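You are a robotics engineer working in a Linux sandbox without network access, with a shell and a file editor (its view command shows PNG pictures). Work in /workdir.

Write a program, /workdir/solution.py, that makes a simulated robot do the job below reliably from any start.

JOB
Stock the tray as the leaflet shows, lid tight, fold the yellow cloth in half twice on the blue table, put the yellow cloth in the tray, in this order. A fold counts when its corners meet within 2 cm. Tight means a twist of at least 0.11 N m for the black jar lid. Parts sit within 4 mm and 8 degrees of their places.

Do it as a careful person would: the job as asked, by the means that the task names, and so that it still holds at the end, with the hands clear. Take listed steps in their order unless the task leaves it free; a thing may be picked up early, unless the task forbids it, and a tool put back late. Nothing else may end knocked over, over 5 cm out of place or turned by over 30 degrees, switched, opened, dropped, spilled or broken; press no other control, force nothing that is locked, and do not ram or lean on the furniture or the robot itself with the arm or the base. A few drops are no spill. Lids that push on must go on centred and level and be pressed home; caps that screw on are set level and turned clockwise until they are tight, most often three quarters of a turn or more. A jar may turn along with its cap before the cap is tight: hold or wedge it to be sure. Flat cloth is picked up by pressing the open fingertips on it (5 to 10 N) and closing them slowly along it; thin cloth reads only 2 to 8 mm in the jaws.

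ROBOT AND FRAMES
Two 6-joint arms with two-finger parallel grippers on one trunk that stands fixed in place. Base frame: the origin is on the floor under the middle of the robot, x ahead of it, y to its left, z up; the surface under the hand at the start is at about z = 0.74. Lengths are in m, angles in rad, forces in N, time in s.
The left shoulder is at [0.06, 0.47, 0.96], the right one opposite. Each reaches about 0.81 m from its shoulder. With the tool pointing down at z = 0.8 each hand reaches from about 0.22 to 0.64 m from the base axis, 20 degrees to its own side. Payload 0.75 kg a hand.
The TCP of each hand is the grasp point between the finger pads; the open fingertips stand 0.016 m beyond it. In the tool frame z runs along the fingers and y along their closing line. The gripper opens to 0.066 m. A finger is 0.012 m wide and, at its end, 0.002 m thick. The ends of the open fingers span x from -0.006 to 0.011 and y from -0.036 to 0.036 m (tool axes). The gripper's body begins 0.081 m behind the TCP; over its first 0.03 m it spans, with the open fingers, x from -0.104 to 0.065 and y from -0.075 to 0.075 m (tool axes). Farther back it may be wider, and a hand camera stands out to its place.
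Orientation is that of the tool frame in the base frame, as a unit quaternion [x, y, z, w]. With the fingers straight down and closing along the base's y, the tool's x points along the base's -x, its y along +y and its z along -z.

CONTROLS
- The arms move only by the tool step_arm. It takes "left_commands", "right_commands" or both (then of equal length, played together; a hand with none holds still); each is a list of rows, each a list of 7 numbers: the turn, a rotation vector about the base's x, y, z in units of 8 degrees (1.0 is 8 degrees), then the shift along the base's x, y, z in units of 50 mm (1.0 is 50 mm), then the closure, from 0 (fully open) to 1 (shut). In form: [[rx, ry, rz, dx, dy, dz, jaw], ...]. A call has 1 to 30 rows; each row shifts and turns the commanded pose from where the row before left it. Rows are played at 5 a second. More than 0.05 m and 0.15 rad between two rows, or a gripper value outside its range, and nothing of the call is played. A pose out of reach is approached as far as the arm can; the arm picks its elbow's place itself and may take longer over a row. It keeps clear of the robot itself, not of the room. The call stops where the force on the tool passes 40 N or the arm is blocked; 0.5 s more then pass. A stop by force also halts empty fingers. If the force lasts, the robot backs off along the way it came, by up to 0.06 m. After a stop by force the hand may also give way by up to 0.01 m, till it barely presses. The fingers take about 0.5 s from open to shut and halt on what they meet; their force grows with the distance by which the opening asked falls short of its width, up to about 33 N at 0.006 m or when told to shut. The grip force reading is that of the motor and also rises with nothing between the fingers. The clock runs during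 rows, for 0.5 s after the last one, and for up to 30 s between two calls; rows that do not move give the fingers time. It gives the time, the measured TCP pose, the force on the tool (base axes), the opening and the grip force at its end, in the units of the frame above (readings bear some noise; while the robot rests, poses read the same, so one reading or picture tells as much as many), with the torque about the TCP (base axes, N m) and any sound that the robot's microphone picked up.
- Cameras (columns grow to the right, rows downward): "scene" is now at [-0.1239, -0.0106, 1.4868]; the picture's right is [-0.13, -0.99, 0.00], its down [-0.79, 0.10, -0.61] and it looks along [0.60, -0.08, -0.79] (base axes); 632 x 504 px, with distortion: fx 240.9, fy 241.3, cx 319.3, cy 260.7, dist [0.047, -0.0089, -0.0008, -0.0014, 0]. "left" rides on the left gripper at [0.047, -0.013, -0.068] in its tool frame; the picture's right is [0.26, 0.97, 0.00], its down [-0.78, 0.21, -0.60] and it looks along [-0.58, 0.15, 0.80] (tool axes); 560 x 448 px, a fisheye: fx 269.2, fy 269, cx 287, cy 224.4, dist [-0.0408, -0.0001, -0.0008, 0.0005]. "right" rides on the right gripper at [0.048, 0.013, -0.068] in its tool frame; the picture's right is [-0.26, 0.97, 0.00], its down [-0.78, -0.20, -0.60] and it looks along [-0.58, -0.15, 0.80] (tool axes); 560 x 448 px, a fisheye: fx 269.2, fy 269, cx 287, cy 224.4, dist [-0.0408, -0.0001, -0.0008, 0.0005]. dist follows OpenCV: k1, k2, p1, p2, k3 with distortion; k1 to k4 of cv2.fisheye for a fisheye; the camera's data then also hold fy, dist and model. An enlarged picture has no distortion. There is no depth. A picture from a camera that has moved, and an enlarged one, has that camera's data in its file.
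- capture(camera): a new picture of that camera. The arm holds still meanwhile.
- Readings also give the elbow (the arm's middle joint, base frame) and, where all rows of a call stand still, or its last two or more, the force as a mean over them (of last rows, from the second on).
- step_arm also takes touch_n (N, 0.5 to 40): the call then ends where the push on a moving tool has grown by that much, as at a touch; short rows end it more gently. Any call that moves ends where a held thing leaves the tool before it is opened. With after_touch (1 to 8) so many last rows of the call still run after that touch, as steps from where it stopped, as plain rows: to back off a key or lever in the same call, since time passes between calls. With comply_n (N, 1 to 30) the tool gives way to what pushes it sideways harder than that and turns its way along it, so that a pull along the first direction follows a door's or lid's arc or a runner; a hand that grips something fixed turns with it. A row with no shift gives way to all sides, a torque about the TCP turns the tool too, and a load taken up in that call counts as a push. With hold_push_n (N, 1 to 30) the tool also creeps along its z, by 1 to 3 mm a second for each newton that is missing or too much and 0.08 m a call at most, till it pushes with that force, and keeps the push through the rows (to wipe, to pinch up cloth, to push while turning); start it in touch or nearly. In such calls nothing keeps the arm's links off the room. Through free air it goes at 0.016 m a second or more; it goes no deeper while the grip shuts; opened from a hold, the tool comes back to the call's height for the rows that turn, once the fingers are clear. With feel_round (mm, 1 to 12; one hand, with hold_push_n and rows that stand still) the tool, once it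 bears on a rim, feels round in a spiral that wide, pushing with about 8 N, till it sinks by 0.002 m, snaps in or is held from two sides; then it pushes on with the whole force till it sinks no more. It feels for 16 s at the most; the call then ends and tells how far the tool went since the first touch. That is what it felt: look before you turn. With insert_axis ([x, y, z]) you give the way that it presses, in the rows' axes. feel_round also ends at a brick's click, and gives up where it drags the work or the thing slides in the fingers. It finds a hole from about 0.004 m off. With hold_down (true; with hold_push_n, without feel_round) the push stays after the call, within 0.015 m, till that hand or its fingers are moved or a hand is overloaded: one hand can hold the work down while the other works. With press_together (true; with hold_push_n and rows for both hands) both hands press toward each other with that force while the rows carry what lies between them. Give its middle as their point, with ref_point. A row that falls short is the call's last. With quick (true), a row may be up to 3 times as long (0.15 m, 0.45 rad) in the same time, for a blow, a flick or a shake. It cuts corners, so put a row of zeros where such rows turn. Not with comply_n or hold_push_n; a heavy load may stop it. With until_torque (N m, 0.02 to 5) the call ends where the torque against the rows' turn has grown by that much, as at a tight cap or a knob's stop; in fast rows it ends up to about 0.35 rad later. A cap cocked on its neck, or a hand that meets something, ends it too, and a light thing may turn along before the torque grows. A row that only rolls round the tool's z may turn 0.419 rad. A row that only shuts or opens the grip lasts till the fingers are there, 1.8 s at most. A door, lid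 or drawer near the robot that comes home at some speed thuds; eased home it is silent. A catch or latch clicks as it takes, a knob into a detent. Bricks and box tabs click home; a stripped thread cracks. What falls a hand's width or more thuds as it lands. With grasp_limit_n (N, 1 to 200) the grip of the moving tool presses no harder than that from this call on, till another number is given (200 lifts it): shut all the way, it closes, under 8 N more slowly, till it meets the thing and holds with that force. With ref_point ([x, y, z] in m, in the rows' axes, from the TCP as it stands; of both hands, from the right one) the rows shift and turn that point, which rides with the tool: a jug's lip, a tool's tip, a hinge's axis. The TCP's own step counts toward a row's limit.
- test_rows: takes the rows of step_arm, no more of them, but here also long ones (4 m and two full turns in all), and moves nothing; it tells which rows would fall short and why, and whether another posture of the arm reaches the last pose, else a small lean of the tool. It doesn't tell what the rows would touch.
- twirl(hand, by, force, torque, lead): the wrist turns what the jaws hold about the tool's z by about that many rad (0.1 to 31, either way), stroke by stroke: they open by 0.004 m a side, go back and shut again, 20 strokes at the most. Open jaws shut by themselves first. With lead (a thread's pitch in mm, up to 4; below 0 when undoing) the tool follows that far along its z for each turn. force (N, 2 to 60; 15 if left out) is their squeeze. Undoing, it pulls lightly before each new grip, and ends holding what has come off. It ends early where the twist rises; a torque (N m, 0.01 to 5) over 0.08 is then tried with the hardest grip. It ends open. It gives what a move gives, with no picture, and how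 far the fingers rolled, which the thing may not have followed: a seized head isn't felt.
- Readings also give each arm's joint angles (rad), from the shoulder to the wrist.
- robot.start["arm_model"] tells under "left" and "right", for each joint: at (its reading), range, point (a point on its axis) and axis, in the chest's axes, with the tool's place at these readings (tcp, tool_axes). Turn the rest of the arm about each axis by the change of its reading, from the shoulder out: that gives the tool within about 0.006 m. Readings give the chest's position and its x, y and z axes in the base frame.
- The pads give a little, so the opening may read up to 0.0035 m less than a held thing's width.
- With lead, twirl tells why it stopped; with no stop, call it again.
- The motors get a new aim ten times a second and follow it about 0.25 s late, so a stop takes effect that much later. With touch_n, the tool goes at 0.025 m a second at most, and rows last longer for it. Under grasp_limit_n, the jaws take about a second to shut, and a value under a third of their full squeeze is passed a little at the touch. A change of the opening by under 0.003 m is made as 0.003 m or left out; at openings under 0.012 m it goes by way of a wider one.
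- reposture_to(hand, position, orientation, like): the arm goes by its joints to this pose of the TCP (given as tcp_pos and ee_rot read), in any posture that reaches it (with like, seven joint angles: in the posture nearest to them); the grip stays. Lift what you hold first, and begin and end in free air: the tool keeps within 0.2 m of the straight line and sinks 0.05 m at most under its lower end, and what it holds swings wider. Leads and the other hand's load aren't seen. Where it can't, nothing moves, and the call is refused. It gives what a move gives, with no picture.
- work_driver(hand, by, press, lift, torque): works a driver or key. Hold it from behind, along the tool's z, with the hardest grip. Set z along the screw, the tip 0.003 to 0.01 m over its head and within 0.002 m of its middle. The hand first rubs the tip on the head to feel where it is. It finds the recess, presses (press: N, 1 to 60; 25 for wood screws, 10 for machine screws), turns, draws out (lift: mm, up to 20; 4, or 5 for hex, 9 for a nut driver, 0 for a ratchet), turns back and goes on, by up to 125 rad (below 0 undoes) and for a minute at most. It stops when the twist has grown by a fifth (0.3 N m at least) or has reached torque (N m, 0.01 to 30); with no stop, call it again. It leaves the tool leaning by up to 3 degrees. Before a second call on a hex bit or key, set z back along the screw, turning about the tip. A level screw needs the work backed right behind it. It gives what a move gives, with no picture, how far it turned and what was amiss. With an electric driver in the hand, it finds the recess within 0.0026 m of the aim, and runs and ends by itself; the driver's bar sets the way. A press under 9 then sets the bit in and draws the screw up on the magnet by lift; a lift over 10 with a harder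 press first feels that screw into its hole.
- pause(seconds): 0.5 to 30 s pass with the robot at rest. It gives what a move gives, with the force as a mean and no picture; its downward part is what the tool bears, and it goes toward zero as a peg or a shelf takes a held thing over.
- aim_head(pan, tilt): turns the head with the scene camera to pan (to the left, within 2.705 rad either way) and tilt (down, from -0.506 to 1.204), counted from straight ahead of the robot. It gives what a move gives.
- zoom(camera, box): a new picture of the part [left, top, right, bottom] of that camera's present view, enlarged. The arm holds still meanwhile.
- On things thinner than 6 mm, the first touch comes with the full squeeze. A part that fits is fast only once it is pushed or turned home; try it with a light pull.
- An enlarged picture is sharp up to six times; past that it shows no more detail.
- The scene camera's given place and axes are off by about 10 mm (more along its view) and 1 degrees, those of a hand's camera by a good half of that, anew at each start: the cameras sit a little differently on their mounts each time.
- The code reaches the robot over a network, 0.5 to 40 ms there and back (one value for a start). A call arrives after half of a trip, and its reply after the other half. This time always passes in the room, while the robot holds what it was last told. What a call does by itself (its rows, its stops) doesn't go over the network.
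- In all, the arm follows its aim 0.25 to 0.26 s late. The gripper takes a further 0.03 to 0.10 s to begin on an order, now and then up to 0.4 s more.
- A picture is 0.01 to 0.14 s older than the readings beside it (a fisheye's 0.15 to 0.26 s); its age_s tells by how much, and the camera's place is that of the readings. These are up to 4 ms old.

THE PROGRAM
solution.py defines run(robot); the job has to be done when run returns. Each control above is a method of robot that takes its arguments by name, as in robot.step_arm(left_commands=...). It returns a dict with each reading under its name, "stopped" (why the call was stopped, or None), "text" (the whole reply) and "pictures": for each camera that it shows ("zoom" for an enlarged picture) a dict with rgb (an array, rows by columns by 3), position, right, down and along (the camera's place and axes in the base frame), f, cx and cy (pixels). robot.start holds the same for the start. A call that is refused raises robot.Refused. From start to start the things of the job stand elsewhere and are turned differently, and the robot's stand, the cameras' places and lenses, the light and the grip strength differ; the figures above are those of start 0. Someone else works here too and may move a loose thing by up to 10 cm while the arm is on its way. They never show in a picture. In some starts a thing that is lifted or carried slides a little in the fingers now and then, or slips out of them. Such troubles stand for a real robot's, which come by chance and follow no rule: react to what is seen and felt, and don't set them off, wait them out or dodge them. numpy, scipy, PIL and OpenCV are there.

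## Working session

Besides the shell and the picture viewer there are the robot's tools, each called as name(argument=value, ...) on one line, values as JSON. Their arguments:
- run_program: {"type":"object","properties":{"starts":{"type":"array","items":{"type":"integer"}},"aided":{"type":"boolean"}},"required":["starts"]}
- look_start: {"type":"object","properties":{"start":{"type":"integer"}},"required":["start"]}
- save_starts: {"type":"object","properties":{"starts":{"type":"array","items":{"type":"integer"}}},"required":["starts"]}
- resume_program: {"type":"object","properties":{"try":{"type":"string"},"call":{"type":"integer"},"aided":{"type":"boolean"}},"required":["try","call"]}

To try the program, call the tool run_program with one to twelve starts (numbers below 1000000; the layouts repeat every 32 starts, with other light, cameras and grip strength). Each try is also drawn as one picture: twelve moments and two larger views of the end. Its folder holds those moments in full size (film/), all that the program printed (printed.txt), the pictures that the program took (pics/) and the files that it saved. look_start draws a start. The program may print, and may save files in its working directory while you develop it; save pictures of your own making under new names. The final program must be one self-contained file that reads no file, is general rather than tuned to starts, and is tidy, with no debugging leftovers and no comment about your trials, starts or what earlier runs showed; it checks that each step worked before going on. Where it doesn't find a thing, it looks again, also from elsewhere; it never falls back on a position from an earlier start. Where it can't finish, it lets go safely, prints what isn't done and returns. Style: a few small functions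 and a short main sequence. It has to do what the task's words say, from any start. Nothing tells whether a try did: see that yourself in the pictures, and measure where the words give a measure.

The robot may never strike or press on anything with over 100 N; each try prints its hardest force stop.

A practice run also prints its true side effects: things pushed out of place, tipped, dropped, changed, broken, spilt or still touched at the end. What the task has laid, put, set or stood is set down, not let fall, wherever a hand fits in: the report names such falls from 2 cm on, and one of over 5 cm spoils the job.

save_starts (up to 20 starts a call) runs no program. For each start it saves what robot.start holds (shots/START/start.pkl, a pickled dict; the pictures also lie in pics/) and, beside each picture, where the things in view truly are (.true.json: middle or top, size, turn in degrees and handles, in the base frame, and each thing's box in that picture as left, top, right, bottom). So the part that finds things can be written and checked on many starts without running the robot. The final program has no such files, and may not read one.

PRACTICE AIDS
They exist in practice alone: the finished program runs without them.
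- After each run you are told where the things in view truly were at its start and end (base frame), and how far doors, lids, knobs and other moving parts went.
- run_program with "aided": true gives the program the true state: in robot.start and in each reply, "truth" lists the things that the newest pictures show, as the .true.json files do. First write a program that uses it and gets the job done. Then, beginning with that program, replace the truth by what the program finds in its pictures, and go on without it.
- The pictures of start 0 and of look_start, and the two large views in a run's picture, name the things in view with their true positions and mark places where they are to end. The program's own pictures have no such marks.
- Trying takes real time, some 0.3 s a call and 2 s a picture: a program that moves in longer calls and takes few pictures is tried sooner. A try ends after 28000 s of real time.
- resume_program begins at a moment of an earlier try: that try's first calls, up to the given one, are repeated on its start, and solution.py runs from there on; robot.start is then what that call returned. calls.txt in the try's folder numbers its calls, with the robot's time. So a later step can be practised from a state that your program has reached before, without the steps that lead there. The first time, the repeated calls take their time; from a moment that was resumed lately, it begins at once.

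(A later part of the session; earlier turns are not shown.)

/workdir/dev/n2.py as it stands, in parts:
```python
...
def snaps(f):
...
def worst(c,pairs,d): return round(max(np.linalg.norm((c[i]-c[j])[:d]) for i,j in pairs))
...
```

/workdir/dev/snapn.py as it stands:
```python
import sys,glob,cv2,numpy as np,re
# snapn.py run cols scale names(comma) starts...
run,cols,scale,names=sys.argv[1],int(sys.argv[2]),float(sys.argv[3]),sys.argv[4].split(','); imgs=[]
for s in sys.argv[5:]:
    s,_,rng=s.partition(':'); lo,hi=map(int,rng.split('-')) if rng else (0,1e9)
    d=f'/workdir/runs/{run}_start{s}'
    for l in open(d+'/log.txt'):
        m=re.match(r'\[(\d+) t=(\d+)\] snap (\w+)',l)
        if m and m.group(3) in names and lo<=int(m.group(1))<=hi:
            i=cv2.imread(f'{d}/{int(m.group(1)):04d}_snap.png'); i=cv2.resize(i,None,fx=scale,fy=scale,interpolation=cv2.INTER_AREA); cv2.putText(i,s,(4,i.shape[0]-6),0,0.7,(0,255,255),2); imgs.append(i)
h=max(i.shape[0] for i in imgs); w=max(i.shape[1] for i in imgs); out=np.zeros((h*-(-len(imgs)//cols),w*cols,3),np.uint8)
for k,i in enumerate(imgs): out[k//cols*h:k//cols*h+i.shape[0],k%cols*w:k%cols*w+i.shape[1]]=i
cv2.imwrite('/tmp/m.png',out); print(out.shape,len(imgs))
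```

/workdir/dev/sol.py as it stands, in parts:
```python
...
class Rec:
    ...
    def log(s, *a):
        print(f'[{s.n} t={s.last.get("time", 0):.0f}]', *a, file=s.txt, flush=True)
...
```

View /tmp/m.png

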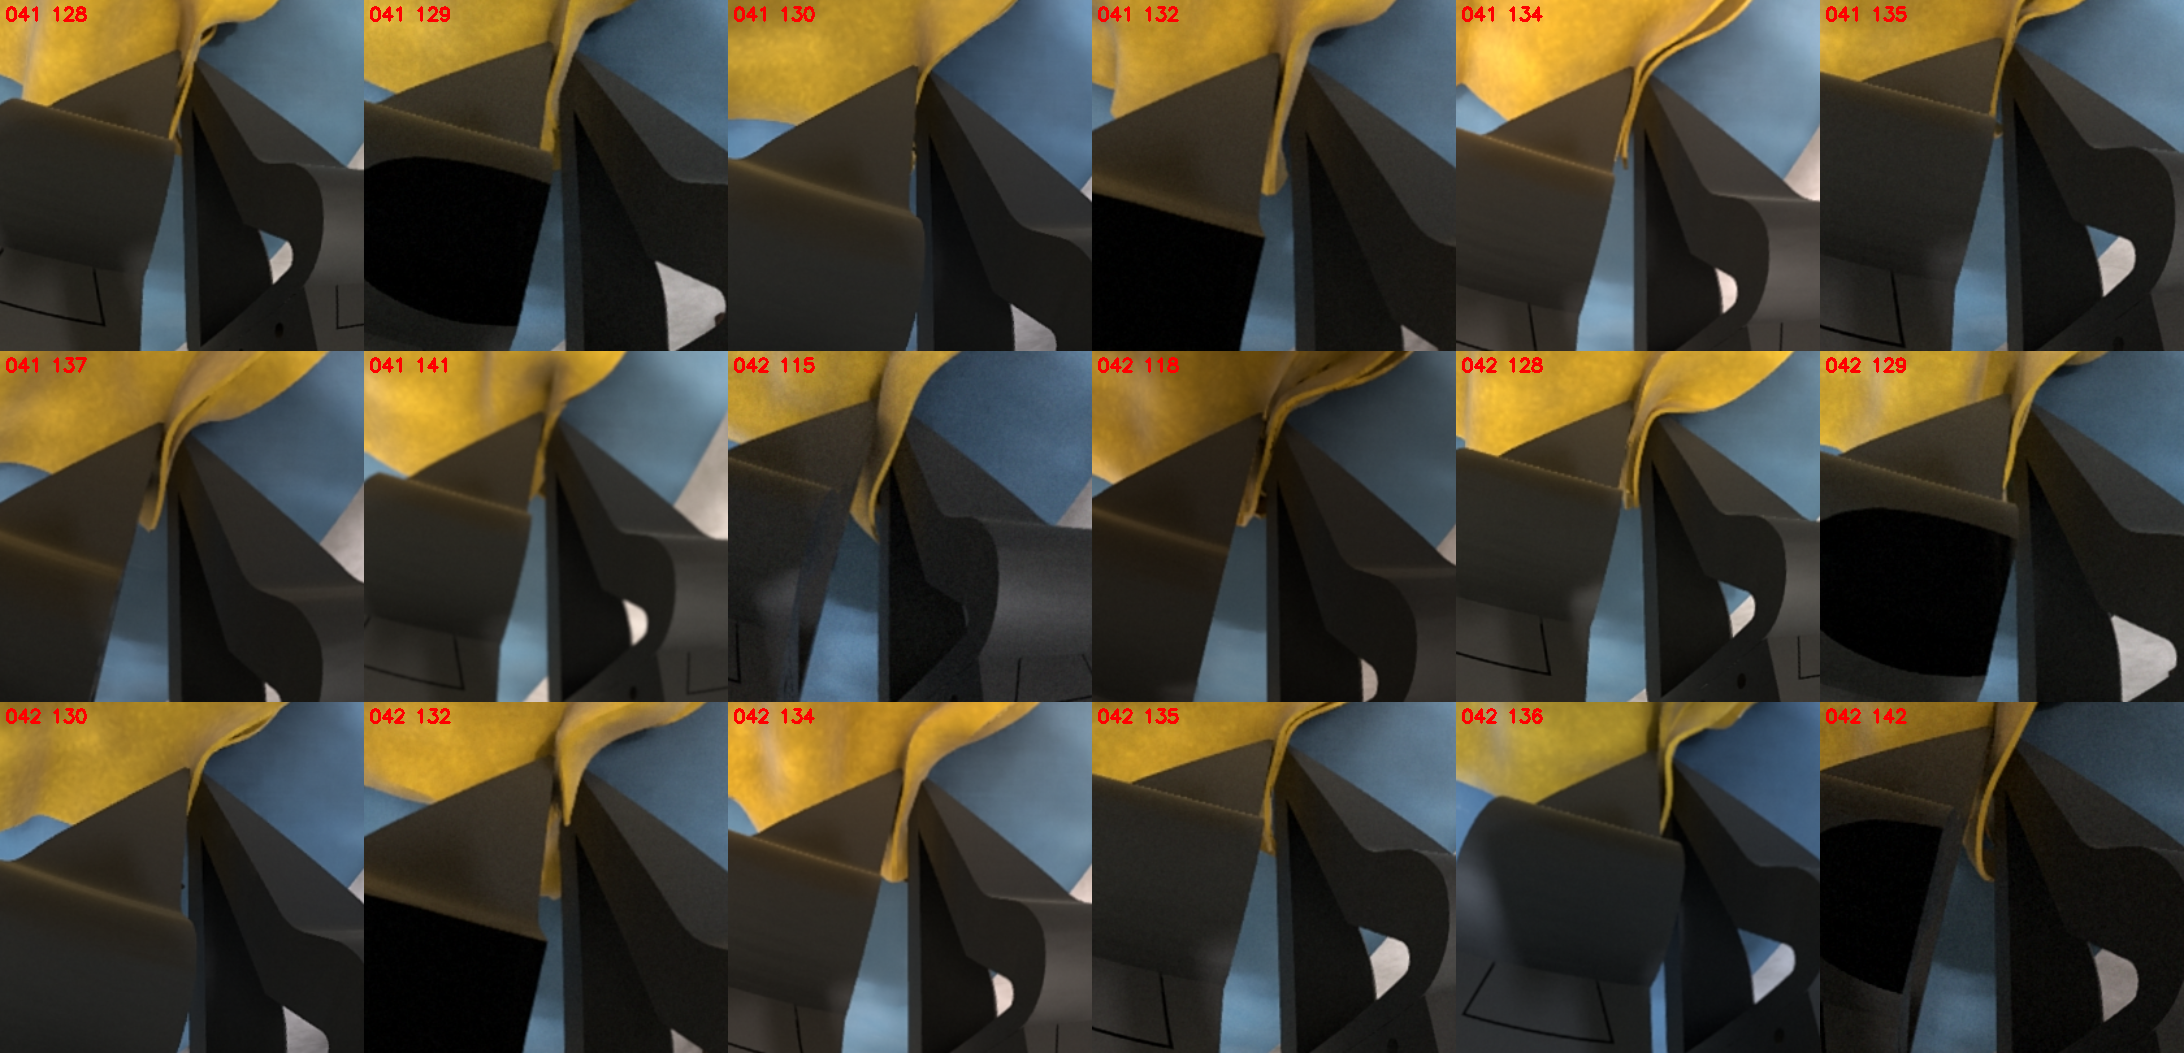

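```bash
cd /workdir; cat > dev/pairs.py <<'E'
from n2 import *
for run in sys.argv[1:]:
  for f in sorted(glob.glob(f'runs/{run}_start*/log.txt')):
    S=snaps(f); N=[s[0] for s in S]
    if 'end' not in N: continue
    last=lambda n:S[max(i for i,x in enumerate(N) if x==n)]
    t=last('turned')[1]; k1=max(i for i,x in enumerate(N) if x=='fold1')
    lay=[s for s in S[:k1] if s[0]=='lay'][-1][1]; m=set(np.argsort(lay[:,0])[2:]); near=set(np.argsort(t[:,0])[:2]); A={0,1,2,3}
    ft,fb,nt,nb=(m-near).pop(),(A-m-near).pop(),(m&near).pop(),(near-m).pop()
    v=lambda x:('%4d%4d%4d'%tuple(x.round())); c1=last('fold1')[1]; l2=last('lay')[1]; c=last('fold2')[1]; R=lambda x:np.array([x[1],-x[0],x[2]])
    P=[(i,j) for i in range(4) for j in range(i)]; e=last('end')[1]
    print(f.split('/')[1][:3],f.split('start')[1][:3].strip('/').ljust(3),'far: f1',v(R(c1[ft]-c1[fb])),' turned',v(t[ft]-t[fb]),' lay',v((l2[ft]-l2[fb])*[-1,1,1]),' f2',v((c[ft]-c[fb])*[-1,1,1]),'| near: f1',v(R(c1[nt]-c1[nb])),' turned',v(t[nt]-t[nb]),' f2',v(c[nt]-c[nb]),'| off',v((c[nt]+c[nb]-c[ft]-c[fb])/2),worst(c,P,2),worst(c,P,3),worst(e,P,2),worst(e,P,3))
E
python3 dev/pairs.py 039 041; python3 dev/pairs.py 042 | cut -c1-45,84-130; diff <(sed -n '/^def second_fold/,/^def stow/p' /tmp/src_041/85_handling.py) /dev/null; sed -n '/^def fold(/,/^def bear_on/p;/^def turn_strip/,/^def second/p' /tmp/src_041/85_handling.py
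```

```text
039 66  far: f1   -5  -5  14  turned   -3  -5  11  lay   -2  -1  -6  f2   -2  -1  -4 | near: f1  -11   6  10  turned  -11   7   9  f2   -8  15   8 | off  -25 -16  12 32 36 28 31
039 67  far: f1    4  -9   6  turned    4  -7   7  lay    2   7 -14  f2   -2   7 -12 | near: f1    9   2  12  turned   10   2  11  f2    7   5   2 | off    2  -6   9 12 19 17 21
039 76  far: f1    5  -3  -5  turned    6  -2  -5  lay    2  11  -3  f2    1   9  -1 | near: f1    8  10   2  turned    8  10   2  f2    4  12  19 | off   -4   0  18 13 29 25 30
039 82  far: f1    1  -9  14  turned    3  -9  16  lay    4  10 -16  f2    0   9 -12 | near: f1    9   0   3  turned    8   0   3  f2    0   2   3 | off   -7 -12  12 19 27 13 21
039 85  far: f1    1  -5   5  turned    1  -5   4  lay   -3   8  -3  f2   -5   9   4 | near: f1    0   2  14  turned    1   3  14  f2    2  -3  17 | off   -8  -6  14 16 25 11 22
039 91  far: f1    0   7   9  turned    1   6  10  lay    0  12 -10  f2    1  12 -10 | near: f1    3   2   9  turned    4   2   8  f2  -14   6   1 | off    0  -4  12 15 22 19 23
041 128 far: f1   -2 -11   1  turned   -2 -12   1  lay  -20  31  10  f2  -21  39   4 | near: f1    3  -6  18  turned    4  -5  17  f2   -6 -12  25 | off  -16   8  10 44 44 44 44
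041 129 far: f1    9  12   5  turned    8  13   5  lay    9  15 -14  f2    8  14 -10 | near: f1    1  -2   2  turned    1  -2   3  f2   -7   1   7 | off   10  14   4 23 24 29 29
041 130 far: f1   -1   3  13  turned   -1   3  13  lay   -7  15  -1  f2   -7  17   0 | near: f1    2   2   7  turned    2   4   6  f2    0   4   4 | off   -6  10   9 20 23 20 22
041 132 far: f1    2   3   3  turned    3   3   3  lay    1  14  -2  f2   -1  14   0 | near: f1    3  -2   6  turned    4  -3   6  f2   -3  -1   3 | off    9   6   6 17 18 21 22
041 134 far: f1    1 -12  13  turned    0 -12  14  lay   -6  10 -17  f2  -10   7 -11 | near: f1    5   5  13  turned    6   6  12  f2    0   5   1 | off   -6   0   8 13 18 8 18
041 135 far: f1   -4   8   5  turned   -4   7   4  lay   -4  13  -1  f2   -4  13  -2 | near: f1    3  -8   2  turned    5  -8   2  f2   -3   1   4 | off   16   7   3 24 24 32 32
041 137 far: f1    5  -1   5  turned    5   0   4  lay    2   6  -1  f2    0   6   0 | near: f1   10  -8   5  turned   13  -4   4  f2   -6  -6   8 | off   11 -10   8 18 22 21 22
041 141 far: f1    6 -17   4  turned    6 -17   5  lay   -7  21  -1  f2   -9  27  -6 | near: f1    5  -1   5  turned    7   0   5  f2    2   7  18 | off   10  11   5 32 34 36 37
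042 115 far: f1   -8  -6   2  turned   -8  -72 | near: f1   -1  -4   8  turned   -1  -3   7 
042 118 far: f1   -3 -15   8  turned   -2 -166 | near: f1    2  11   6  turned    2  12   6 
042 128 far: f1   -9  10 -18  turned  -11  118 | near: f1    2 -19  12  turned    1 -16   9 
042 129 far: f1  -10  10   2  turned   -9  101 | near: f1   13  -4  17  turned   14  -4  17 
042 130 far: f1   -7  11  10  turned   -7  106 | near: f1    5  -4   2  turned    5  -2   2 
042 132 far: f1   -9 -10   3  turned   -8 -101 | near: f1    6  -3   2  turned    7  -4   2 
042 134 far: f1   -6   7   8  turned   -6   61 | near: f1    1 -14   3  turned    2 -15   3 
042 135 far: f1    1 -13   2  turned    2 -122 | near: f1    4 -15  -3  turned    5 -11  -2 
042 136 far: f1   -6 -11   3  turned   -7  -82 | near: f1   -6  13  -8  turned   -4  15 -10 
042 142 far: f1    9   1  -1  turned   10   22 | near: f1    8  -2   2  turned    9   0   2 
1,20d0
< def second_fold(bench, outline):
<     """Fold the strip with the hands leaning apart, so that its corners meet near the robot."""
<     (left, right), insets = bench.arms, (0.026, 0.013)
<     end = outline.end(-bench.desk[:3, 0], 0.25)
<     ahead = bearing(end.pose[:3, 0]) + 180
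<     trace("strip", round(outline.share, 3), round(end.width, 3), round(end.flaw, 3), round(bearing(end.pose[:3, 0])), end.pose[:3, 3].round(4))  #DEV
<     for arm, inset, leans, most in zip(bench.arms, insets, ((0, -6), (-8, -14, -20, -26)), (0.0055, OPEN)):
<         if not pinch(bench, arm, best_pinching(bench, arm, [outline.on_end(end, arm.sign, inset)], [ahead + 90 * arm.sign], leans), most):
<             raise Trouble("the cloth could not be picked up")
<         if arm is left:
<             left.move(tool(fingertips(left), ahead + 90, -26) @ frame(-TIPS), speed=0.15)
<     span = min((fingertips(right) - fingertips(left)) @ end.pose[:3, 1] + 0.004, SIDE / 2 - sum(insets))
<     grips = {arm: tool((0, arm.sign * span / 2, 0), 90 * arm.sign, -18) for arm in bench.arms}
<     snap(bench, "gathered")  #DEV
<     outline = fold(bench, grips, 2, aside(bench, -0.01, 0.125), lambda end: end.width / 2 - insets[0] - span / 2)
<     snap(bench, "fold2", outline)  #DEV
<     return outline
< 
< 
< def stow(bench, outline):
def fold(bench, grips, layers, y, sideways):
    """Lay the cloth out, bring the held end back onto the one that trails, and let go; gives the cloth's outline."""
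    lay(bench, grips, y, 0.315 - 0.015 * layers, max(TRUNK[0] + 0.085 + TILT[layers] / 600 - bench.desk[0, 3], 0.025) + TRAILS, VARIANT['lay'][layers])
    if layers == 2: v = bench.look(bench.spot(0.1, y), 0.09); trace('laid', (0,), cloth_truth(), [a.width for a in bench.arms]); draw('laid', v.rgb)  #DEV
    outline = see_cloth(bench, layers)
    end = outline.end(-between(bench)[:3, 0])
    bites = {arm: TRAILS + apply(inv(end.pose), fingertips(arm))[0] for arm in grips}  # beyond the usual
    snap(bench, "lay", outline)  #DEV
    trace("trailing", layers, round(end.width, 3), round(end.flaw, 3), round(bearing(end.pose[:3, 0])), np.round(list(bites.values()), 3), end.pose[:3, 3].round(4))  #DEV
    if abs(end.width - SIDE / layers) > 0.02 or end.flaw > 0.022 or max(bites.values()) > 0.045:
        raise Trouble("the cloth did not lie flat")
    grips = {arm: frame(((layers - 1) * bites[arm], 0, 0), (0, -np.radians(TILT[layers]), 0)) @ grip for arm, grip in grips.items()}
    goal = end.pose @ frame((-SPRING[layers], -sideways(end), 0), np.pi * UP)
    carry(grips, [goal @ frame((x, 0, z)) for x, z in ((0.14, 0.115), (0.05, 0.065), (0.015, 0.018 + 0.004 * layers))], 0.1)
    carry(grips, [goal @ frame((0, 0, 0.004 + 0.004 * layers))], 0.05)
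    snap(bench, "held")  #DEV
    release(*grips, width=SPANS[layers], back=0.02)
    bench.park()
    return see_cloth(bench, 2 * layers)


def first_fold(bench):
    """Fold the cloth so that its corners meet near the robot."""
    grips = take_end(bench, spread(bench), SIDE - 2 * INSET, ((-90, 0), (90, 0)))
    outline = fold(bench, grips, 1, aside(bench, 0.06, 0.2), lambda end: 0)
    snap(bench, "fold1", outline)  #DEV
    return outline


def bear_on(bench, grips, width):
def turn_strip(bench, outline):
    """Slide the strip round under two fingertips, till its right end faces the robot."""
    start = outline.end(-bench.desk[:3, 0], 0.1).pose @ frame((-SIDE / 4, 0, 0), np.pi * UP)
    goal = frame(bench.spot(0.185, aside(bench, 0.085, 0.2), start[2, 3] - TABLE), turn_of(bench.desk) - np.pi / 2 * UP)
    grips = {arm: tool((0, 0.12 * arm.sign, 0), 130 - 40 * arm.sign) for arm in bench.arms}
    bear_on(bench, {arm: start @ grip for arm, grip in grips.items()}, 0)
    way = [nudged(start, gap(start, goal) * np.repeat([min(1.4 * part, 1), part], 3)) for part in np.linspace(0, 1, 7)[1:]]
    spots = {arm: shifted(grip, apply(inv(start), fingertips(arm)) - grip[:3, 3]) for arm, grip in grips.items()}
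    together({arm: [reaching(arm, pose @ grip) for pose in way] for arm, grip in spots.items()}, 0.11, **bearing_down(*grips, sliding=np.eye(3)[0]))
    lift(*grips)
    bench.park()
    outline = see_cloth(bench, 2)
    snap(bench, "turned", outline)  #DEV
    return outline


def second_fold(bench, outline):
```

```bash
cd /workdir; cat > dev/n1.py <<'E'
from n2 import *
v=lambda x:('%4d%4d%4d'%tuple(x.round()))
for f in sorted(glob.glob(f'runs/{sys.argv[1]}_start*/log.txt')):
    S=snaps(f); N=[s[0] for s in S]
    for k in [i for i,x in enumerate(N) if x=='fold1']:
        lay,aim,over,held,done=S[k-4:k+1]
        o=np.argsort(lay[1][:,0])
        for s,side in ((0,'left'),(1,'right')):
            t,m=[sorted(p,key=lambda i:-lay[1][i,1])[s] for p in (o[:2],o[2:])]; a=np.r_[aim[1][s][:2],740]; sg=np.array([1,1-2*s,1])
            print(f.split('start')[1][:3],side[0],'trail: lay',v((lay[1][t]-a)*sg),' held',v((held[1][t]-a)*sg),' done',v((done[1][t]-a)*sg),'| tips',v((held[2][side]-a)*sg),'| moving-tips: lay',v((lay[1][m]-lay[2][side])*sg),' held',v((held[1][m]-held[2][side])*sg),'| done',v((done[1][m]-a)*sg),' gap',v((done[1][m]-done[1][t])*sg))
E
python3 dev/n1.py 042; python3 dev/snapn.py 042 6 0.5 lay,fold1 128 129 130 132 134 135 136 142 118
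```

```text
115 l trail: lay   -4   1   4  held   -4   2   3  done   -7   1   1 | tips   12 -25   8 | moving-tips: lay  -12  22  -5  held   -7  24  -1 | done   -1  -7   3  gap    6  -8   2
115 r trail: lay   -2   1   1  held  -10   6   1  done  -12   6   1 | tips   10 -28   9 | moving-tips: lay  -17  22 -10  held   -7  32  -3 | done   -8   7   9  gap    4   1   8
118 l trail: lay   -4  -3   7  held  -16  -1   7  done  -22  -1   7 | tips   12 -24   7 | moving-tips: lay   -7  18   5  held   -8  20   6 | done   -7  -4  15  gap   15  -3   8
118 r trail: lay    1  -3  18  held    5  -6  14  done    3  -3  14 | tips   12 -24   9 | moving-tips: lay  -14  17  11  held  -15  17  12 | done   -8  -5  20  gap  -11  -2   6
128 l trail: lay    6   8  22  held   15  12  18  done   16  11  19 | tips   12 -25   8 | moving-tips: lay   -4  25  -4  held   -4  25  -3 | done    6   2   1  gap  -10  -9 -18
128 r trail: lay   -2  -1  10  held  -10  -1  11  done  -17   1   8 | tips   12 -24   8 | moving-tips: lay   -1  20  12  held   -1  19  13 | done    2  -1  20  gap   19  -2  12
129 l trail: lay    1   0  17  held    0   1  10  done   -3   4   9 | tips   12 -26   7 | moving-tips: lay   -8  20  13  held  -10  20  12 | done  -13  -6  11  gap  -10 -10   2
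129 r trail: lay    3  -2   1  held   -4  -1   1  done   -6  -1   1 | tips   10 -28   9 | moving-tips: lay   -9  16   6  held   -9  18   7 | done   -2 -14  18  gap    4 -13  17
130 l trail: lay   -2   1   1  held    4   3   1  done    3   6   1 | tips   13 -23   8 | moving-tips: lay   -4  24   6  held   -5  23   7 | done   -8  -1  11  gap  -11  -7  10
130 r trail: lay    2   1   2  held   -5   1   3  done  -11   2   1 | tips   12 -26   6 | moving-tips: lay  -14  15   5  held  -13  17   6 | done   -7  -3   3  gap    4  -5   2
132 l trail: lay    5   2   1  held   -6   1   1  done  -10   2   2 | tips   12 -24   8 | moving-tips: lay   -7  19  -3  held   -2  17  -2 | done    0  -7   5  gap   10  -9   3
132 r trail: lay    5   1   1  held    6   2   1  done    4   3   1 | tips   11 -25   8 | moving-tips: lay    0  23   0  held   -1  23   0 | done    7  -3   3  gap    3  -6   2
134 l trail: lay   -2   0   1  held   -1   0   1  done   -3   2   1 | tips   11 -25  10 | moving-tips: lay   -4  20   8  held   -5  20   7 | done  -10  -4   9  gap   -7  -6   8
134 r trail: lay    2   3   1  held   -4   3   1  done   -9   3   1 | tips   11 -22   8 | moving-tips: lay   -3  20  -6  held   -2  22  -3 | done    5   2   4  gap   14  -1   3
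135 l trail: lay   -3  -1   3  held   -8  -1   3  done  -12   0   1 | tips   13 -25   8 | moving-tips: lay   -8  22  -3  held   -9  23  -2 | done    1   1   3  gap   13   1   2
135 r trail: lay  -12   0   9  held  -12   1   6  done  -15   2   7 | tips   10 -24   8 | moving-tips: lay   -8  21  -4  held   -7  20  -3 | done    0  -2   4  gap   15  -4  -3
136 l trail: lay    5   0   1  held   -5  -1   1  done   -8  -1   1 | tips   14 -23   7 | moving-tips: lay   -7  18   3  held   -9  18   6 | done    3  -7   4  gap   11  -6   3
136 r trail: lay   11  -1  13  held   19  -2  11  done   20  -2  12 | tips   12 -26   9 | moving-tips: lay   -1  28  -1  held   -1  28   1 | done    7   4   4  gap  -13   6  -8
142 l trail: lay   -3  -9   6  held   -3  -9   6  done   -5  -9   4 | tips   12 -25   9 | moving-tips: lay  -11  28  -4  held  -11  25  -2 | done   -6   0   3  gap   -1   9  -1
142 r trail: lay    3   0   1  held   -2   1   1  done   -5   1   1 | tips   12 -24   7 | moving-tips: lay   -8   9  -6  held   -1  13  -5 | done   -3  -7   3  gap    2  -8   2
(756, 1896, 3) 18
```

View /tmp/m.png

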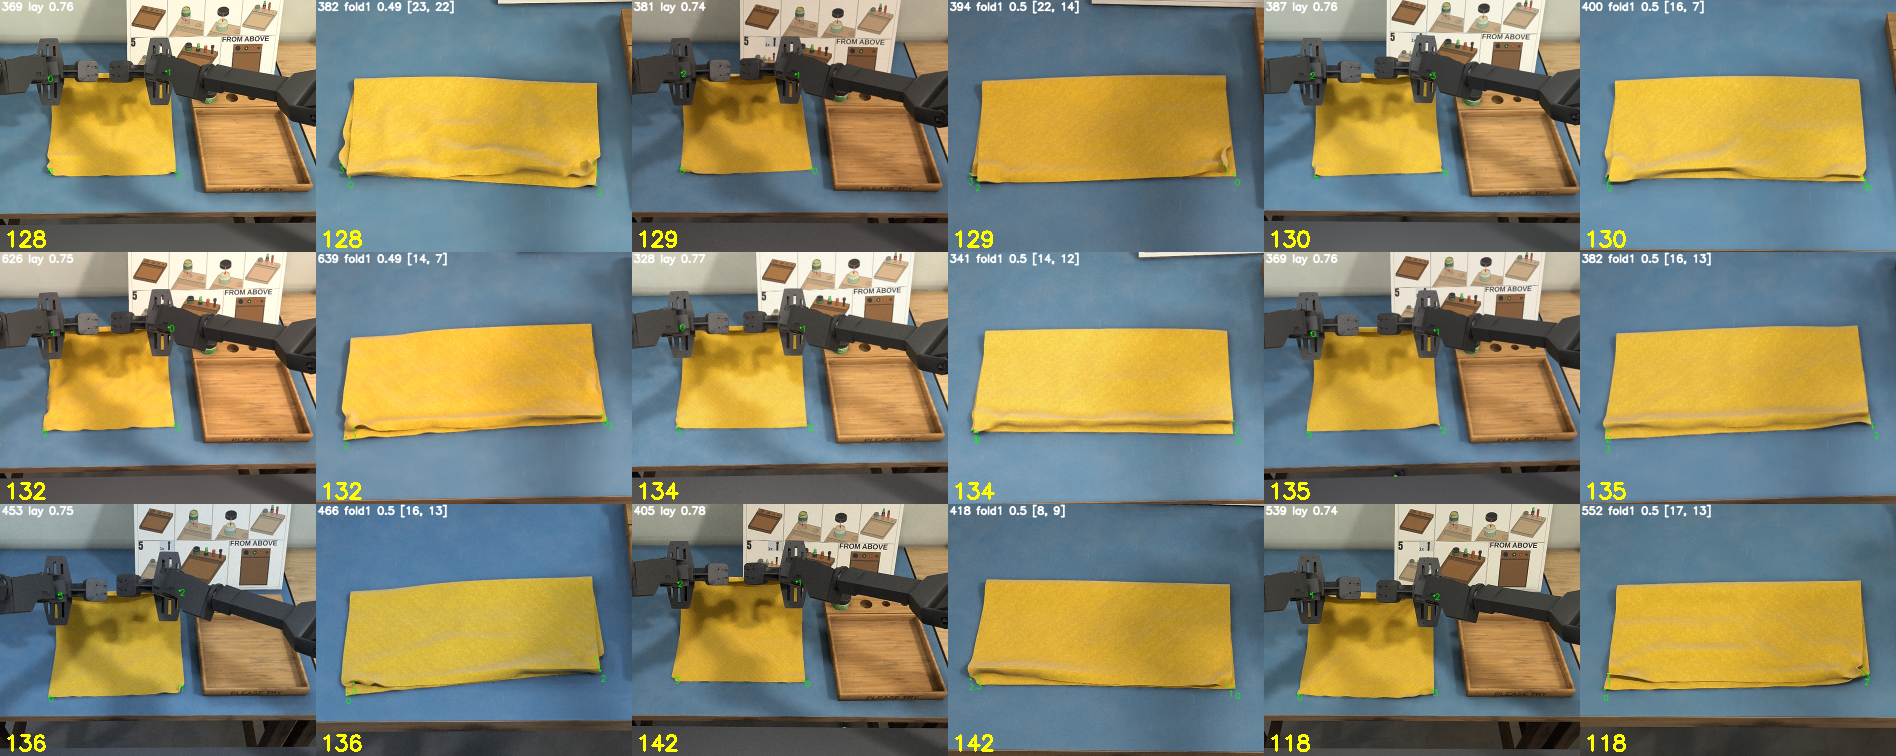

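```bash
cd /workdir; cat > dev/n1b.py <<'E'
from n2 import *
v=lambda x:('%4d%4d'%tuple(x[:2].round()))
for run in sys.argv[1:]:
 for f in sorted(glob.glob(f'runs/{run}_start*/log.txt')):
    S=snaps(f); N=[s[0] for s in S]
    for k in [i for i,x in enumerate(N) if x=='fold1']:
        j=max(i for i in range(k) if N[i]=='lay'); seq=[s for s in S[j:k+1] if not s[0].startswith('aim')]; lay=seq[0]; held=seq[-2]
        o=np.argsort(lay[1][:,0]); t=sorted(o[:2],key=lambda i:-lay[1][i,1]); m=sorted(o[2:],key=lambda i:-lay[1][i,1])
        ang=lambda a,b:round(np.degrees(np.arctan2(-(a-b)[0],(a-b)[1])),1)
        print(run,f.split('start')[1][:3].strip('/').ljust(3),' '.join(s[0]+v(s[1][t[0]]-p[1][t[0]])+' /'+v(s[1][t[1]]-p[1][t[1]])+' |' for p,s in zip(seq,seq[1:])),'trail ang',ang(*lay[1][t]),'moving ang',ang(*lay[1][m]),'hands held',ang(held[2]['left'],held[2]['right']),'final',ang(*seq[-1][1][t]),ang(*seq[-1][1][m]),'lat',round((lay[1][t].mean(0)-lay[1][m].mean(0))[1]))
E
python3 dev/n1b.py 039 041 042
```

```text
039 66  held -11   0 /  -2   1 | fold1   0   1 /   1  -3 | trail ang 1.9 moving ang 0.9 hands held -0.2 final 3.9 1.7 lat 19
039 67  held  -8   0 /   2  -1 | fold1   1   2 /   0   0 | trail ang -2.2 moving ang -0.6 hands held -2.4 final -0.6 -2.6 lat 8
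039 69  held  -5  -4 /   0   0 | fold1  -3   2 /   0   0 | trail ang -2.2 moving ang -0.4 hands held -3.5 final -0.7 -3.5 lat 8
039 76  held  -3   1 /  -1   1 | fold1  -7   1 /   0   0 | trail ang -3.3 moving ang 0.6 hands held -3.7 final -1.6 -4.1 lat 2
039 82  held  -6   7 /   0  -1 | fold1  -1   0 /   0  -1 | trail ang -4.7 moving ang -0.6 hands held -4.7 final -3.3 -5.1 lat 12
039 83  held  -6  11 /  -6  -1 | fold1  -2   0 /   0   0 | trail ang -1.1 moving ang -0.7 hands held -0.0 final -0.7 -0.9 lat -17
039 85  held -10   1 /   2  -1 | fold1   0   0 /   0   0 | trail ang 0.9 moving ang 0.2 hands held -0.2 final 3.2 1.9 lat 6
039 91  held  -8   3 /   2   0 | fold1   3   0 /   1  -1 | trail ang -3.4 moving ang 1.3 hands held -3.3 final -1.8 -0.9 lat 8
041 128 held  -1   0 /  -5   1 | fold1  -3   2 /  -4  -2 | trail ang -0.9 moving ang -1.6 hands held -1.4 final -1.8 -2.8 lat 3
041 129 held  -1   0 /  -6  -3 | fold1  -4   0 /  -3   0 | trail ang -2.9 moving ang -0.2 hands held -0.4 final -3.7 -0.9 lat -8
041 130 held   0   0 /  -1   1 | fold1  -1   0 /  -4  -1 | trail ang 0.5 moving ang 2.0 hands held -0.0 final -0.2 -0.0 lat 0
041 132 held  -8   0 /  -1   1 | fold1  -6   1 /  -1  -1 | trail ang -1.7 moving ang 0.2 hands held -0.8 final 0.6 1.5 lat 0
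041 134 held  -9   1 /   5   0 | fold1  -1   3 /   0   0 | trail ang 1.1 moving ang 0.8 hands held 0.4 final 3.9 0.8 lat 2
041 135 held  -2  -1 /  -1   0 | fold1  -2   2 /  -2  -1 | trail ang -1.5 moving ang -0.0 hands held -0.2 final -1.3 1.7 lat 2
041 137 held  -6   3 /   3  -2 | fold1  -2   1 /   1  -2 | trail ang -2.7 moving ang 0.6 hands held -1.0 final -0.4 0.9 lat 6
041 141 held  -3   0 /  -7   1 | fold1  -7   8 /  -5   0 | trail ang -0.6 moving ang -2.8 hands held -0.6 final -0.9 -3.9 lat -10
042 115 over   2   0 /   0  -1 | held  -2   1 /  -8  -4 | fold1  -3  -1 /  -2   0 | trail ang 3.9 moving ang -1.2 hands held 3.8 final 2.5 2.2 lat -18
042 118 over  -3   1 /   5   0 | held  -9   1 /  -1   3 | fold1  -6   0 /  -2  -3 | trail ang 1.1 moving ang -1.0 hands held 0.2 final 4.8 -0.0 lat 12
042 128 over  13   0 /  -6   0 | held  -4   4 /  -2   0 | fold1   1  -1 /  -7  -2 | trail ang -0.8 moving ang -0.0 hands held 0.9 final -5.4 -0.0 lat -14
042 129 over   7   0 /  -4  -1 | held  -8   1 /  -3   0 | fold1  -3   3 /  -2   0 | trail ang 1.5 moving ang -0.2 hands held 0.9 final 0.5 3.3 lat -22
042 130 over   7   1 /  -4  -1 | held  -1   1 /  -3   1 | fold1  -1   3 /  -6  -1 | trail ang 2.8 moving ang -1.1 hands held 2.3 final -0.6 2.3 lat -24
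042 132 over  -2  -1 /   1  -1 | held  -9   0 /   0   0 | fold1  -4   1 /  -2  -1 | trail ang 1.3 moving ang 1.1 hands held 1.3 final 3.8 2.7 lat 2
042 134 over   1   0 /   0   0 | held   0   0 /  -6   0 | fold1  -2   2 /  -5   0 | trail ang -0.0 moving ang -0.2 hands held -0.9 final -1.8 2.0 lat -4
042 135 over  -1   0 /   1  -1 | held  -4   0 /  -1   0 | fold1  -4   1 /  -3  -1 | trail ang 0.4 moving ang -0.0 hands held 1.7 final 1.5 1.8 lat -3
042 136 over  -7  -1 /  11   1 | held  -3   0 /  -3   0 | fold1  -3   0 /   1   0 | trail ang 3.8 moving ang 2.1 hands held 2.7 final 8.0 3.5 lat 6
042 142 over   0   0 /   2   0 | held   0   0 /  -7  -1 | fold1  -2   0 /  -3   0 | trail ang -1.5 moving ang 0.4 hands held -3.0 final -2.6 -2.0 lat -10
```

```bash
cd /workdir; grep -v "\] move\|\] press" runs/042_start115/log.txt | sed -n '1,48p' | cut -c1-200; echo; grep -v "\] move\|\] press\|search" runs/042_start133/log.txt | sed -n '6,62p' | cut -c1-170
```

```text
[5 t=6] head [  6.3   9.5 -11.7  -0.3  -0.2  -0.4] [0.977]
[44 t=54] calibrated [0.8  0.86 0.8  0.85 0.85 0.82 0.76 0.89 0.97 0.98 0.98 0.99] [ 0.4512 -0.2334  0.74  ] [ 0.      0.     -0.1304]
[44 t=54] left [ 0.28 -0.19 -0.18 -0.62 -0.48 -1.06] [ -0.5   0.2  -2.1   8.   -4.4  -0.5   2.6   6.3  -6.4 -12.3  -3.2  -0.1]
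[44 t=54] right [-0.07  0.55  0.15 -0.76 -0.16 -3.  ] [  0.4   0.6  -0.8   0.5 -12.8  -0.1   6.    0.7  -9.4  -3.1 -10.9  -1.3]
[45 t=54] desk [0.25 0.   0.74] 0.0
[46 t=54] leaflet 0.8980134 [0.6562 0.0614 0.74  ] -6.000000000000001
[48 t=62] tray [0.9901] [0.  0.1 0.2]
[49 t=62] search jar [(1, np.float64(0.85)), (0, np.float64(0.25)), (0, np.float64(0.24)), (0, np.float64(0.25)), (0, np.float64(0.24))] [0.487  0.0622 0.7401]
[49 t=62] search lid [(1, np.float64(1.0))] [0.421  0.2087 0.7399]
[49 t=62] search spray [(1, np.float64(0.83)), (0, np.float64(0.29)), (0, np.float64(0.26)), (0, np.float64(0.25)), (0, np.float64(0.23))] [0.2906 0.1317 0.7399]
[49 t=62] search roll-on [(1, np.float64(0.95)), (0, np.float64(0.64)), (0, np.float64(0.63)), (0, np.float64(0.68)), (0, np.float64(0.61))] [0.427  0.1064 0.7399]
[49 t=62] search stick [(1, np.float64(0.19)), (0, np.float64(0.64)), (0, np.float64(0.69)), (0, np.float64(1.0)), (0, np.float64(1.0))] [0.4618 0.0043 0.7478]
[49 t=62] cost 5.7858713667287685 5.7858713667287685
[49 t=62] plan jar right [0.4849 0.0585 0.7823] [ 0.29  0.51 -0.81] None
[52 t=71] take jar 0.91 [-0.6 -1.6  1. ] [-2.6  3.4 53.3 16.2  0.2  1.1]
[58 t=74] take jar 0.82 [ 0.3  0.1 -0.1] [ 0.1  1.6 11.9  6.7 -6.8  0. ]
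[70 t=91] tray [0.9836] [0.1 0.1 0. ]
[71 t=91] search jar [(0, np.float64(0.49)), (0, np.float64(0.5)), (0, np.float64(0.53)), (0, np.float64(0.8)), (0, np.float64(0.35))] [0.4685 0.0647 0.7622]
[71 t=91] search lid [(1, np.float64(1.0))] [0.421  0.2087 0.7399]
[71 t=91] search spray [(1, np.float64(0.82)), (0, np.float64(0.28)), (0, np.float64(0.29)), (0, np.float64(0.23)), (0, np.float64(0.25))] [0.2906 0.1317 0.7399]
[71 t=91] search roll-on [(1, np.float64(0.91)), (0, np.float64(0.66)), (0, np.float64(0.34)), (0, np.float64(0.46)), (0, np.float64(0.4))] [0.4244 0.1082 0.7399]
[71 t=91] search stick [(1, np.float64(0.33)), (0, np.float64(0.66)), (0, np.float64(0.67)), (0, np.float64(1.0)), (0, np.float64(1.0))] [0.4617 0.0043 0.7478]
[71 t=91] cost inf 7.85772893798794
[71 t=91] plan jar left [0.4366 0.0878 0.7702] [ 0.62 -0.45 -0.64] (array([0.31, 0.  , 0.74]), array([0., 0., 1.]))
[74 t=100] take jar 0.47 [-0.4 -1.  -0.4] [ 1.5  0.3 56.3 -3.8  5.3 14.3]
[82 t=106] take jar 0.28 [ 4.4 13.   0.4] [   0.2   -3.8   11.3    1.2   -0.7 -254.4]
[87 t=112] tray [0.9868] [0.  0.  0.2]
[88 t=112] search jar [(0, np.float64(0.43)), (0, np.float64(0.5)), (0, np.float64(0.52)), (0, np.float64(0.35)), (0, np.float64(0.8))] [0.4685 0.0647 0.7622]
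[88 t=112] search lid [(1, np.float64(1.0))] [0.421  0.2086 0.7399]
[88 t=112] search spray [(1, np.float64(0.84)), (0, np.float64(0.27)), (0, np.float64(0.28)), (0, np.float64(0.26)), (0, np.float64(0.25))] [0.2906 0.1317 0.7399]
[88 t=112] search roll-on [(1, np.float64(0.93)), (0, np.float64(0.63)), (0, np.float64(0.35)), (0, np.float64(0.46)), (0, np.float64(0.38))] [0.4243 0.1082 0.7399]
[88 t=112] search stick [(1, np.float64(0.24)), (0, np.float64(0.68)), (0, np.float64(0.63)), (0, np.float64(1.0)), (0, np.float64(1.0))] [0.4617 0.0043 0.7478]
[88 t=112] cost inf 7.8581846332540675
[88 t=112] plan jar left [0.4366 0.0877 0.7702] [ 0.62 -0.45 -0.64] (array([0.31, 0.  , 0.74]), array([0., 0., 1.]))
[91 t=122] take jar 0.47 [-0.6 -1.2 -0.6] [ 2.8 -0.  59.8 -3.4  0.4 17.9]
[98 t=126] take jar 0.29 [ 7.5 10.5  0. ] [  -2.3   -2.5   13.    -0.    -2.2 -256.4]
[103 t=132] tray [0.9868] [0.1 0.  0.3]
[104 t=132] search jar [(0, np.float64(0.47)), (0, np.float64(0.5)), (0, np.float64(0.53)), (0, np.float64(0.36)), (0, np.float64(0.8))] [0.4685 0.0646 0.7622]
[104 t=132] search lid [(1, np.float64(1.0))] [0.421  0.2086 0.7399]
[104 t=132] search spray [(1, np.float64(0.82)), (0, np.float64(0.28)), (0, np.float64(0.29)), (0, np.float64(0.25)), (0, np.float64(0.25))] [0.2905 0.1317 0.7399]
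[104 t=132] search roll-on [(1, np.float64(0.92)), (0, np.float64(0.63)), (0, np.float64(0.34)), (0, np.float64(0.48)), (0, np.float64(0.41))] [0.4243 0.1082 0.7399]
[104 t=132] search stick [(1, np.float64(0.2)), (0, np.float64(0.67)), (0, np.float64(0.62)), (0, np.float64(1.0)), (0, np.float64(1.0))] [0.4617 0.0042 0.7478]
[104 t=132] search jar [] None
[104 t=132] cost inf 7.857178067133681
[104 t=132] plan jar left [0.4366 0.0877 0.7702] [ 0.62 -0.45 -0.64] (array([0.31, 0.  , 0.74]), array([0., 0., 1.]))
[107 t=143] take jar 0.51 [-0.4 -1.1 -0.6] [ 2.3 -1.9 56.6  2.3  4.2  5.3]
[114 t=147] take jar 0.28 [4.3 9.8 0.3] [   0.5   -2.7   12.4    3.6   -2.2 -201.7]
[119 t=154] tray [0.9901] [0.  0.  0.3]

[46 t=58] leaflet 0.8939598 [0.6519 0.0938 0.74  ] 0.0
[47 t=58] tray [0.9803] [-0.  -0.1 -0.2]
[48 t=58] cost 5.633740831547561 5.633740831547561
[48 t=58] plan jar right [0.5091 0.0139 0.7827] [ 0.25  0.43 -0.87] None
[51 t=74] take jar 0.9 [-2.2 -1.1  1.1] [-1.9  0.1 49.7 -9.1  1.3  5.8]
[57 t=78] take jar 0.86 [-0.1  0.2 -0.1] [ 0.4 -0.  12.8  2.3  0.8 -3.8]
[69 t=88] held jar 0.0 0.88 [ 0.  -1.3 -0.2  0.2 -0.1 -0.1]
[79 t=96] put jar [ 1.1  0.8  1.3  0.  -7.6  3. ]
[85 t=104] tray [0.9145] [-0.1 -0.2  0.2]
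[86 t=104] seated jar 0.79 [ 1.2 -0.4  0.2 -0.1 -0.9 -0. ] [0.3498]
[87 t=104] tray [0.9211] [-0.2 -0.2  0.1]
[88 t=104] cost 4.715005092940243 4.715005092940243
[88 t=104] plan lid right [0.3402 0.1425 0.7575] [ 0.25  0.43 -0.87] None
[91 t=113] take lid 0.99 [ 0.7 -1.5 -1.4] [ -0.9   1.5  35.9 -14.8   5.4   1.8]
[97 t=117] take lid 0.95 [-0.1  0.2  0.4] [-0.3 -1.1  8.8 -3.6  0.8  1.4]
[112 t=131] held lid 0.0 0.55 [-0.7 -1.  -1.1  0.4 -0.2 -0.2]
[112 t=131] held lid 0.007 0.26 [  2.5  -0.5   6.6   0.  -10.   -0. ]
[120 t=137] put lid [ 1.7  1.2  3.5  5.2 -3.3 -4.3]
[126 t=145] tray [0.9112] [-0.2 -0.2  0.1]
[127 t=145] seated lid 0.62 [ 1.6  1.6  1.4 -0.9  0.7  0. ] [0.6997]
[128 t=145] tray [0.9178] [-0.2 -0.2  0.1]
[129 t=145] cost inf inf
[129 t=145] cost inf 4.149928088009138
[129 t=145] plan roll-on right [ 0.4194 -0.021   0.7922] [ 0.09  0.15 -0.98] (array([0.31, 0.  , 0.74]), array([0., 0., 1.]))
[132 t=156] take roll-on 0.85 [-0.7 -0.6 -0.3] [  1.6   0.3  56.8 -12.8   6.2   4.6]
[139 t=161] take roll-on 0.81 [ 0.8  0.1 -0.5] [-0.1  0.4 12.8  4.1  0.7 -1. ]
[150 t=170] held roll-on 0.0 0.77 [ 0.3 -0.9  1.6  0.2  0.  -0. ]
[155 t=174] put roll-on [ 0.2 -0.3 -1.5 -1.5 -1.5 -3.9]
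[160 t=181] tray [0.9211] [-0.2 -0.2  0.2]
[161 t=181] cost inf inf
[161 t=181] cost inf 7.178335567341218
[161 t=181] plan stick left [0.4158 0.0325 0.7597] [ 0.26 -0.04 -0.97] (array([0.39  , 0.044 , 0.7479]), array([ 0.    , -0.9995,  0.0329]))
[164 t=191] take stick 0.9 [ 0.9 -1.3 -1.1] [ 2.2 -0.7 42.2 -3.9  4.8  0.7]
[170 t=195] take stick 0.84 [ 0.6 -0.4  0.2] [ 0.   2.1 12.1  3.6  3.2 -5. ]
[182 t=207] held stick 0.0 0.86 [ 2.4 -0.4 -1.7 -0.1  0.1 -0.4]
[187 t=211] put stick [ 0.6  0.3 -0.4 -0.4 -5.2 -2.7]
[192 t=219] tray [0.9178] [-0.2 -0.1  0.1]
[193 t=219] cost inf inf
[193 t=219] cost inf 4.986166918024879
[193 t=219] plan stick right [ 0.3903 -0.0156  0.7574] [ 0.    0.47 -0.88] (array([0.39, 0.  , 0.74]), array([0., 0., 1.]))
[196 t=230] take stick 0.91 [-0.3 -1.7 -1.1] [ 2.6  4.9 47.4  8.   1.3 11.8]
[203 t=235] take stick 0.79 [ 0.1  0.4 -0.8] [-1.6 -0.4 12.   5.  -3.2  6.8]
[218 t=253] held stick 0.0 0.89 [ 2.3  0.3 -1.1 -0.  -0.2  0.1]
[223 t=257] put stick [-0.8 -0.6 -1.2 -4.5  3.   0.3]
[228 t=267] tray [0.9178] [-0.2 -0.2  0.2]
[229 t=267] cost inf inf
[229 t=267] cost inf 4.08995803949208
[229 t=267] plan stick right [ 0.3891 -0.0005  0.8041] [ 0.09  0.15 -0.98] (array([0.39, 0.  , 0.74]), array([0., 0., 1.]))
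[232 t=276] take stick 0.81 [ 0.6 -0.6 -1. ] [-3.7  1.  69.6  5.1  0.9  0. ]
[240 t=282] take stick 0.65 [ 0.   0.  -0.4] [ 0.6  0.8 12.7  2.5  0.3 -3.3]
[253 t=292] held stick 0.0 0.94 [-1.7 -0.8  0.7 -0.  -0.4  0. ]
[258 t=296] put stick [-0.7  0.2 -1.5 -0.2 -2.3  4.2]
[263 t=303] tray [0.9112] [-0.2 -0.2  0.2]
[264 t=303] cost inf inf
[264 t=303] cost inf 4.089950208286257
[264 t=303] plan stick right [ 0.3885 -0.0007  0.8041] [ 0.09  0.15 -0.98] (array([0.39, 0.  , 0.74]), array([0., 0., 1.]))
[267 t=312] take stick 0.92 [ 0.7 -0.6 -1. ] [-0.3  1.  67.2  0.5  0.5  2.4]
```

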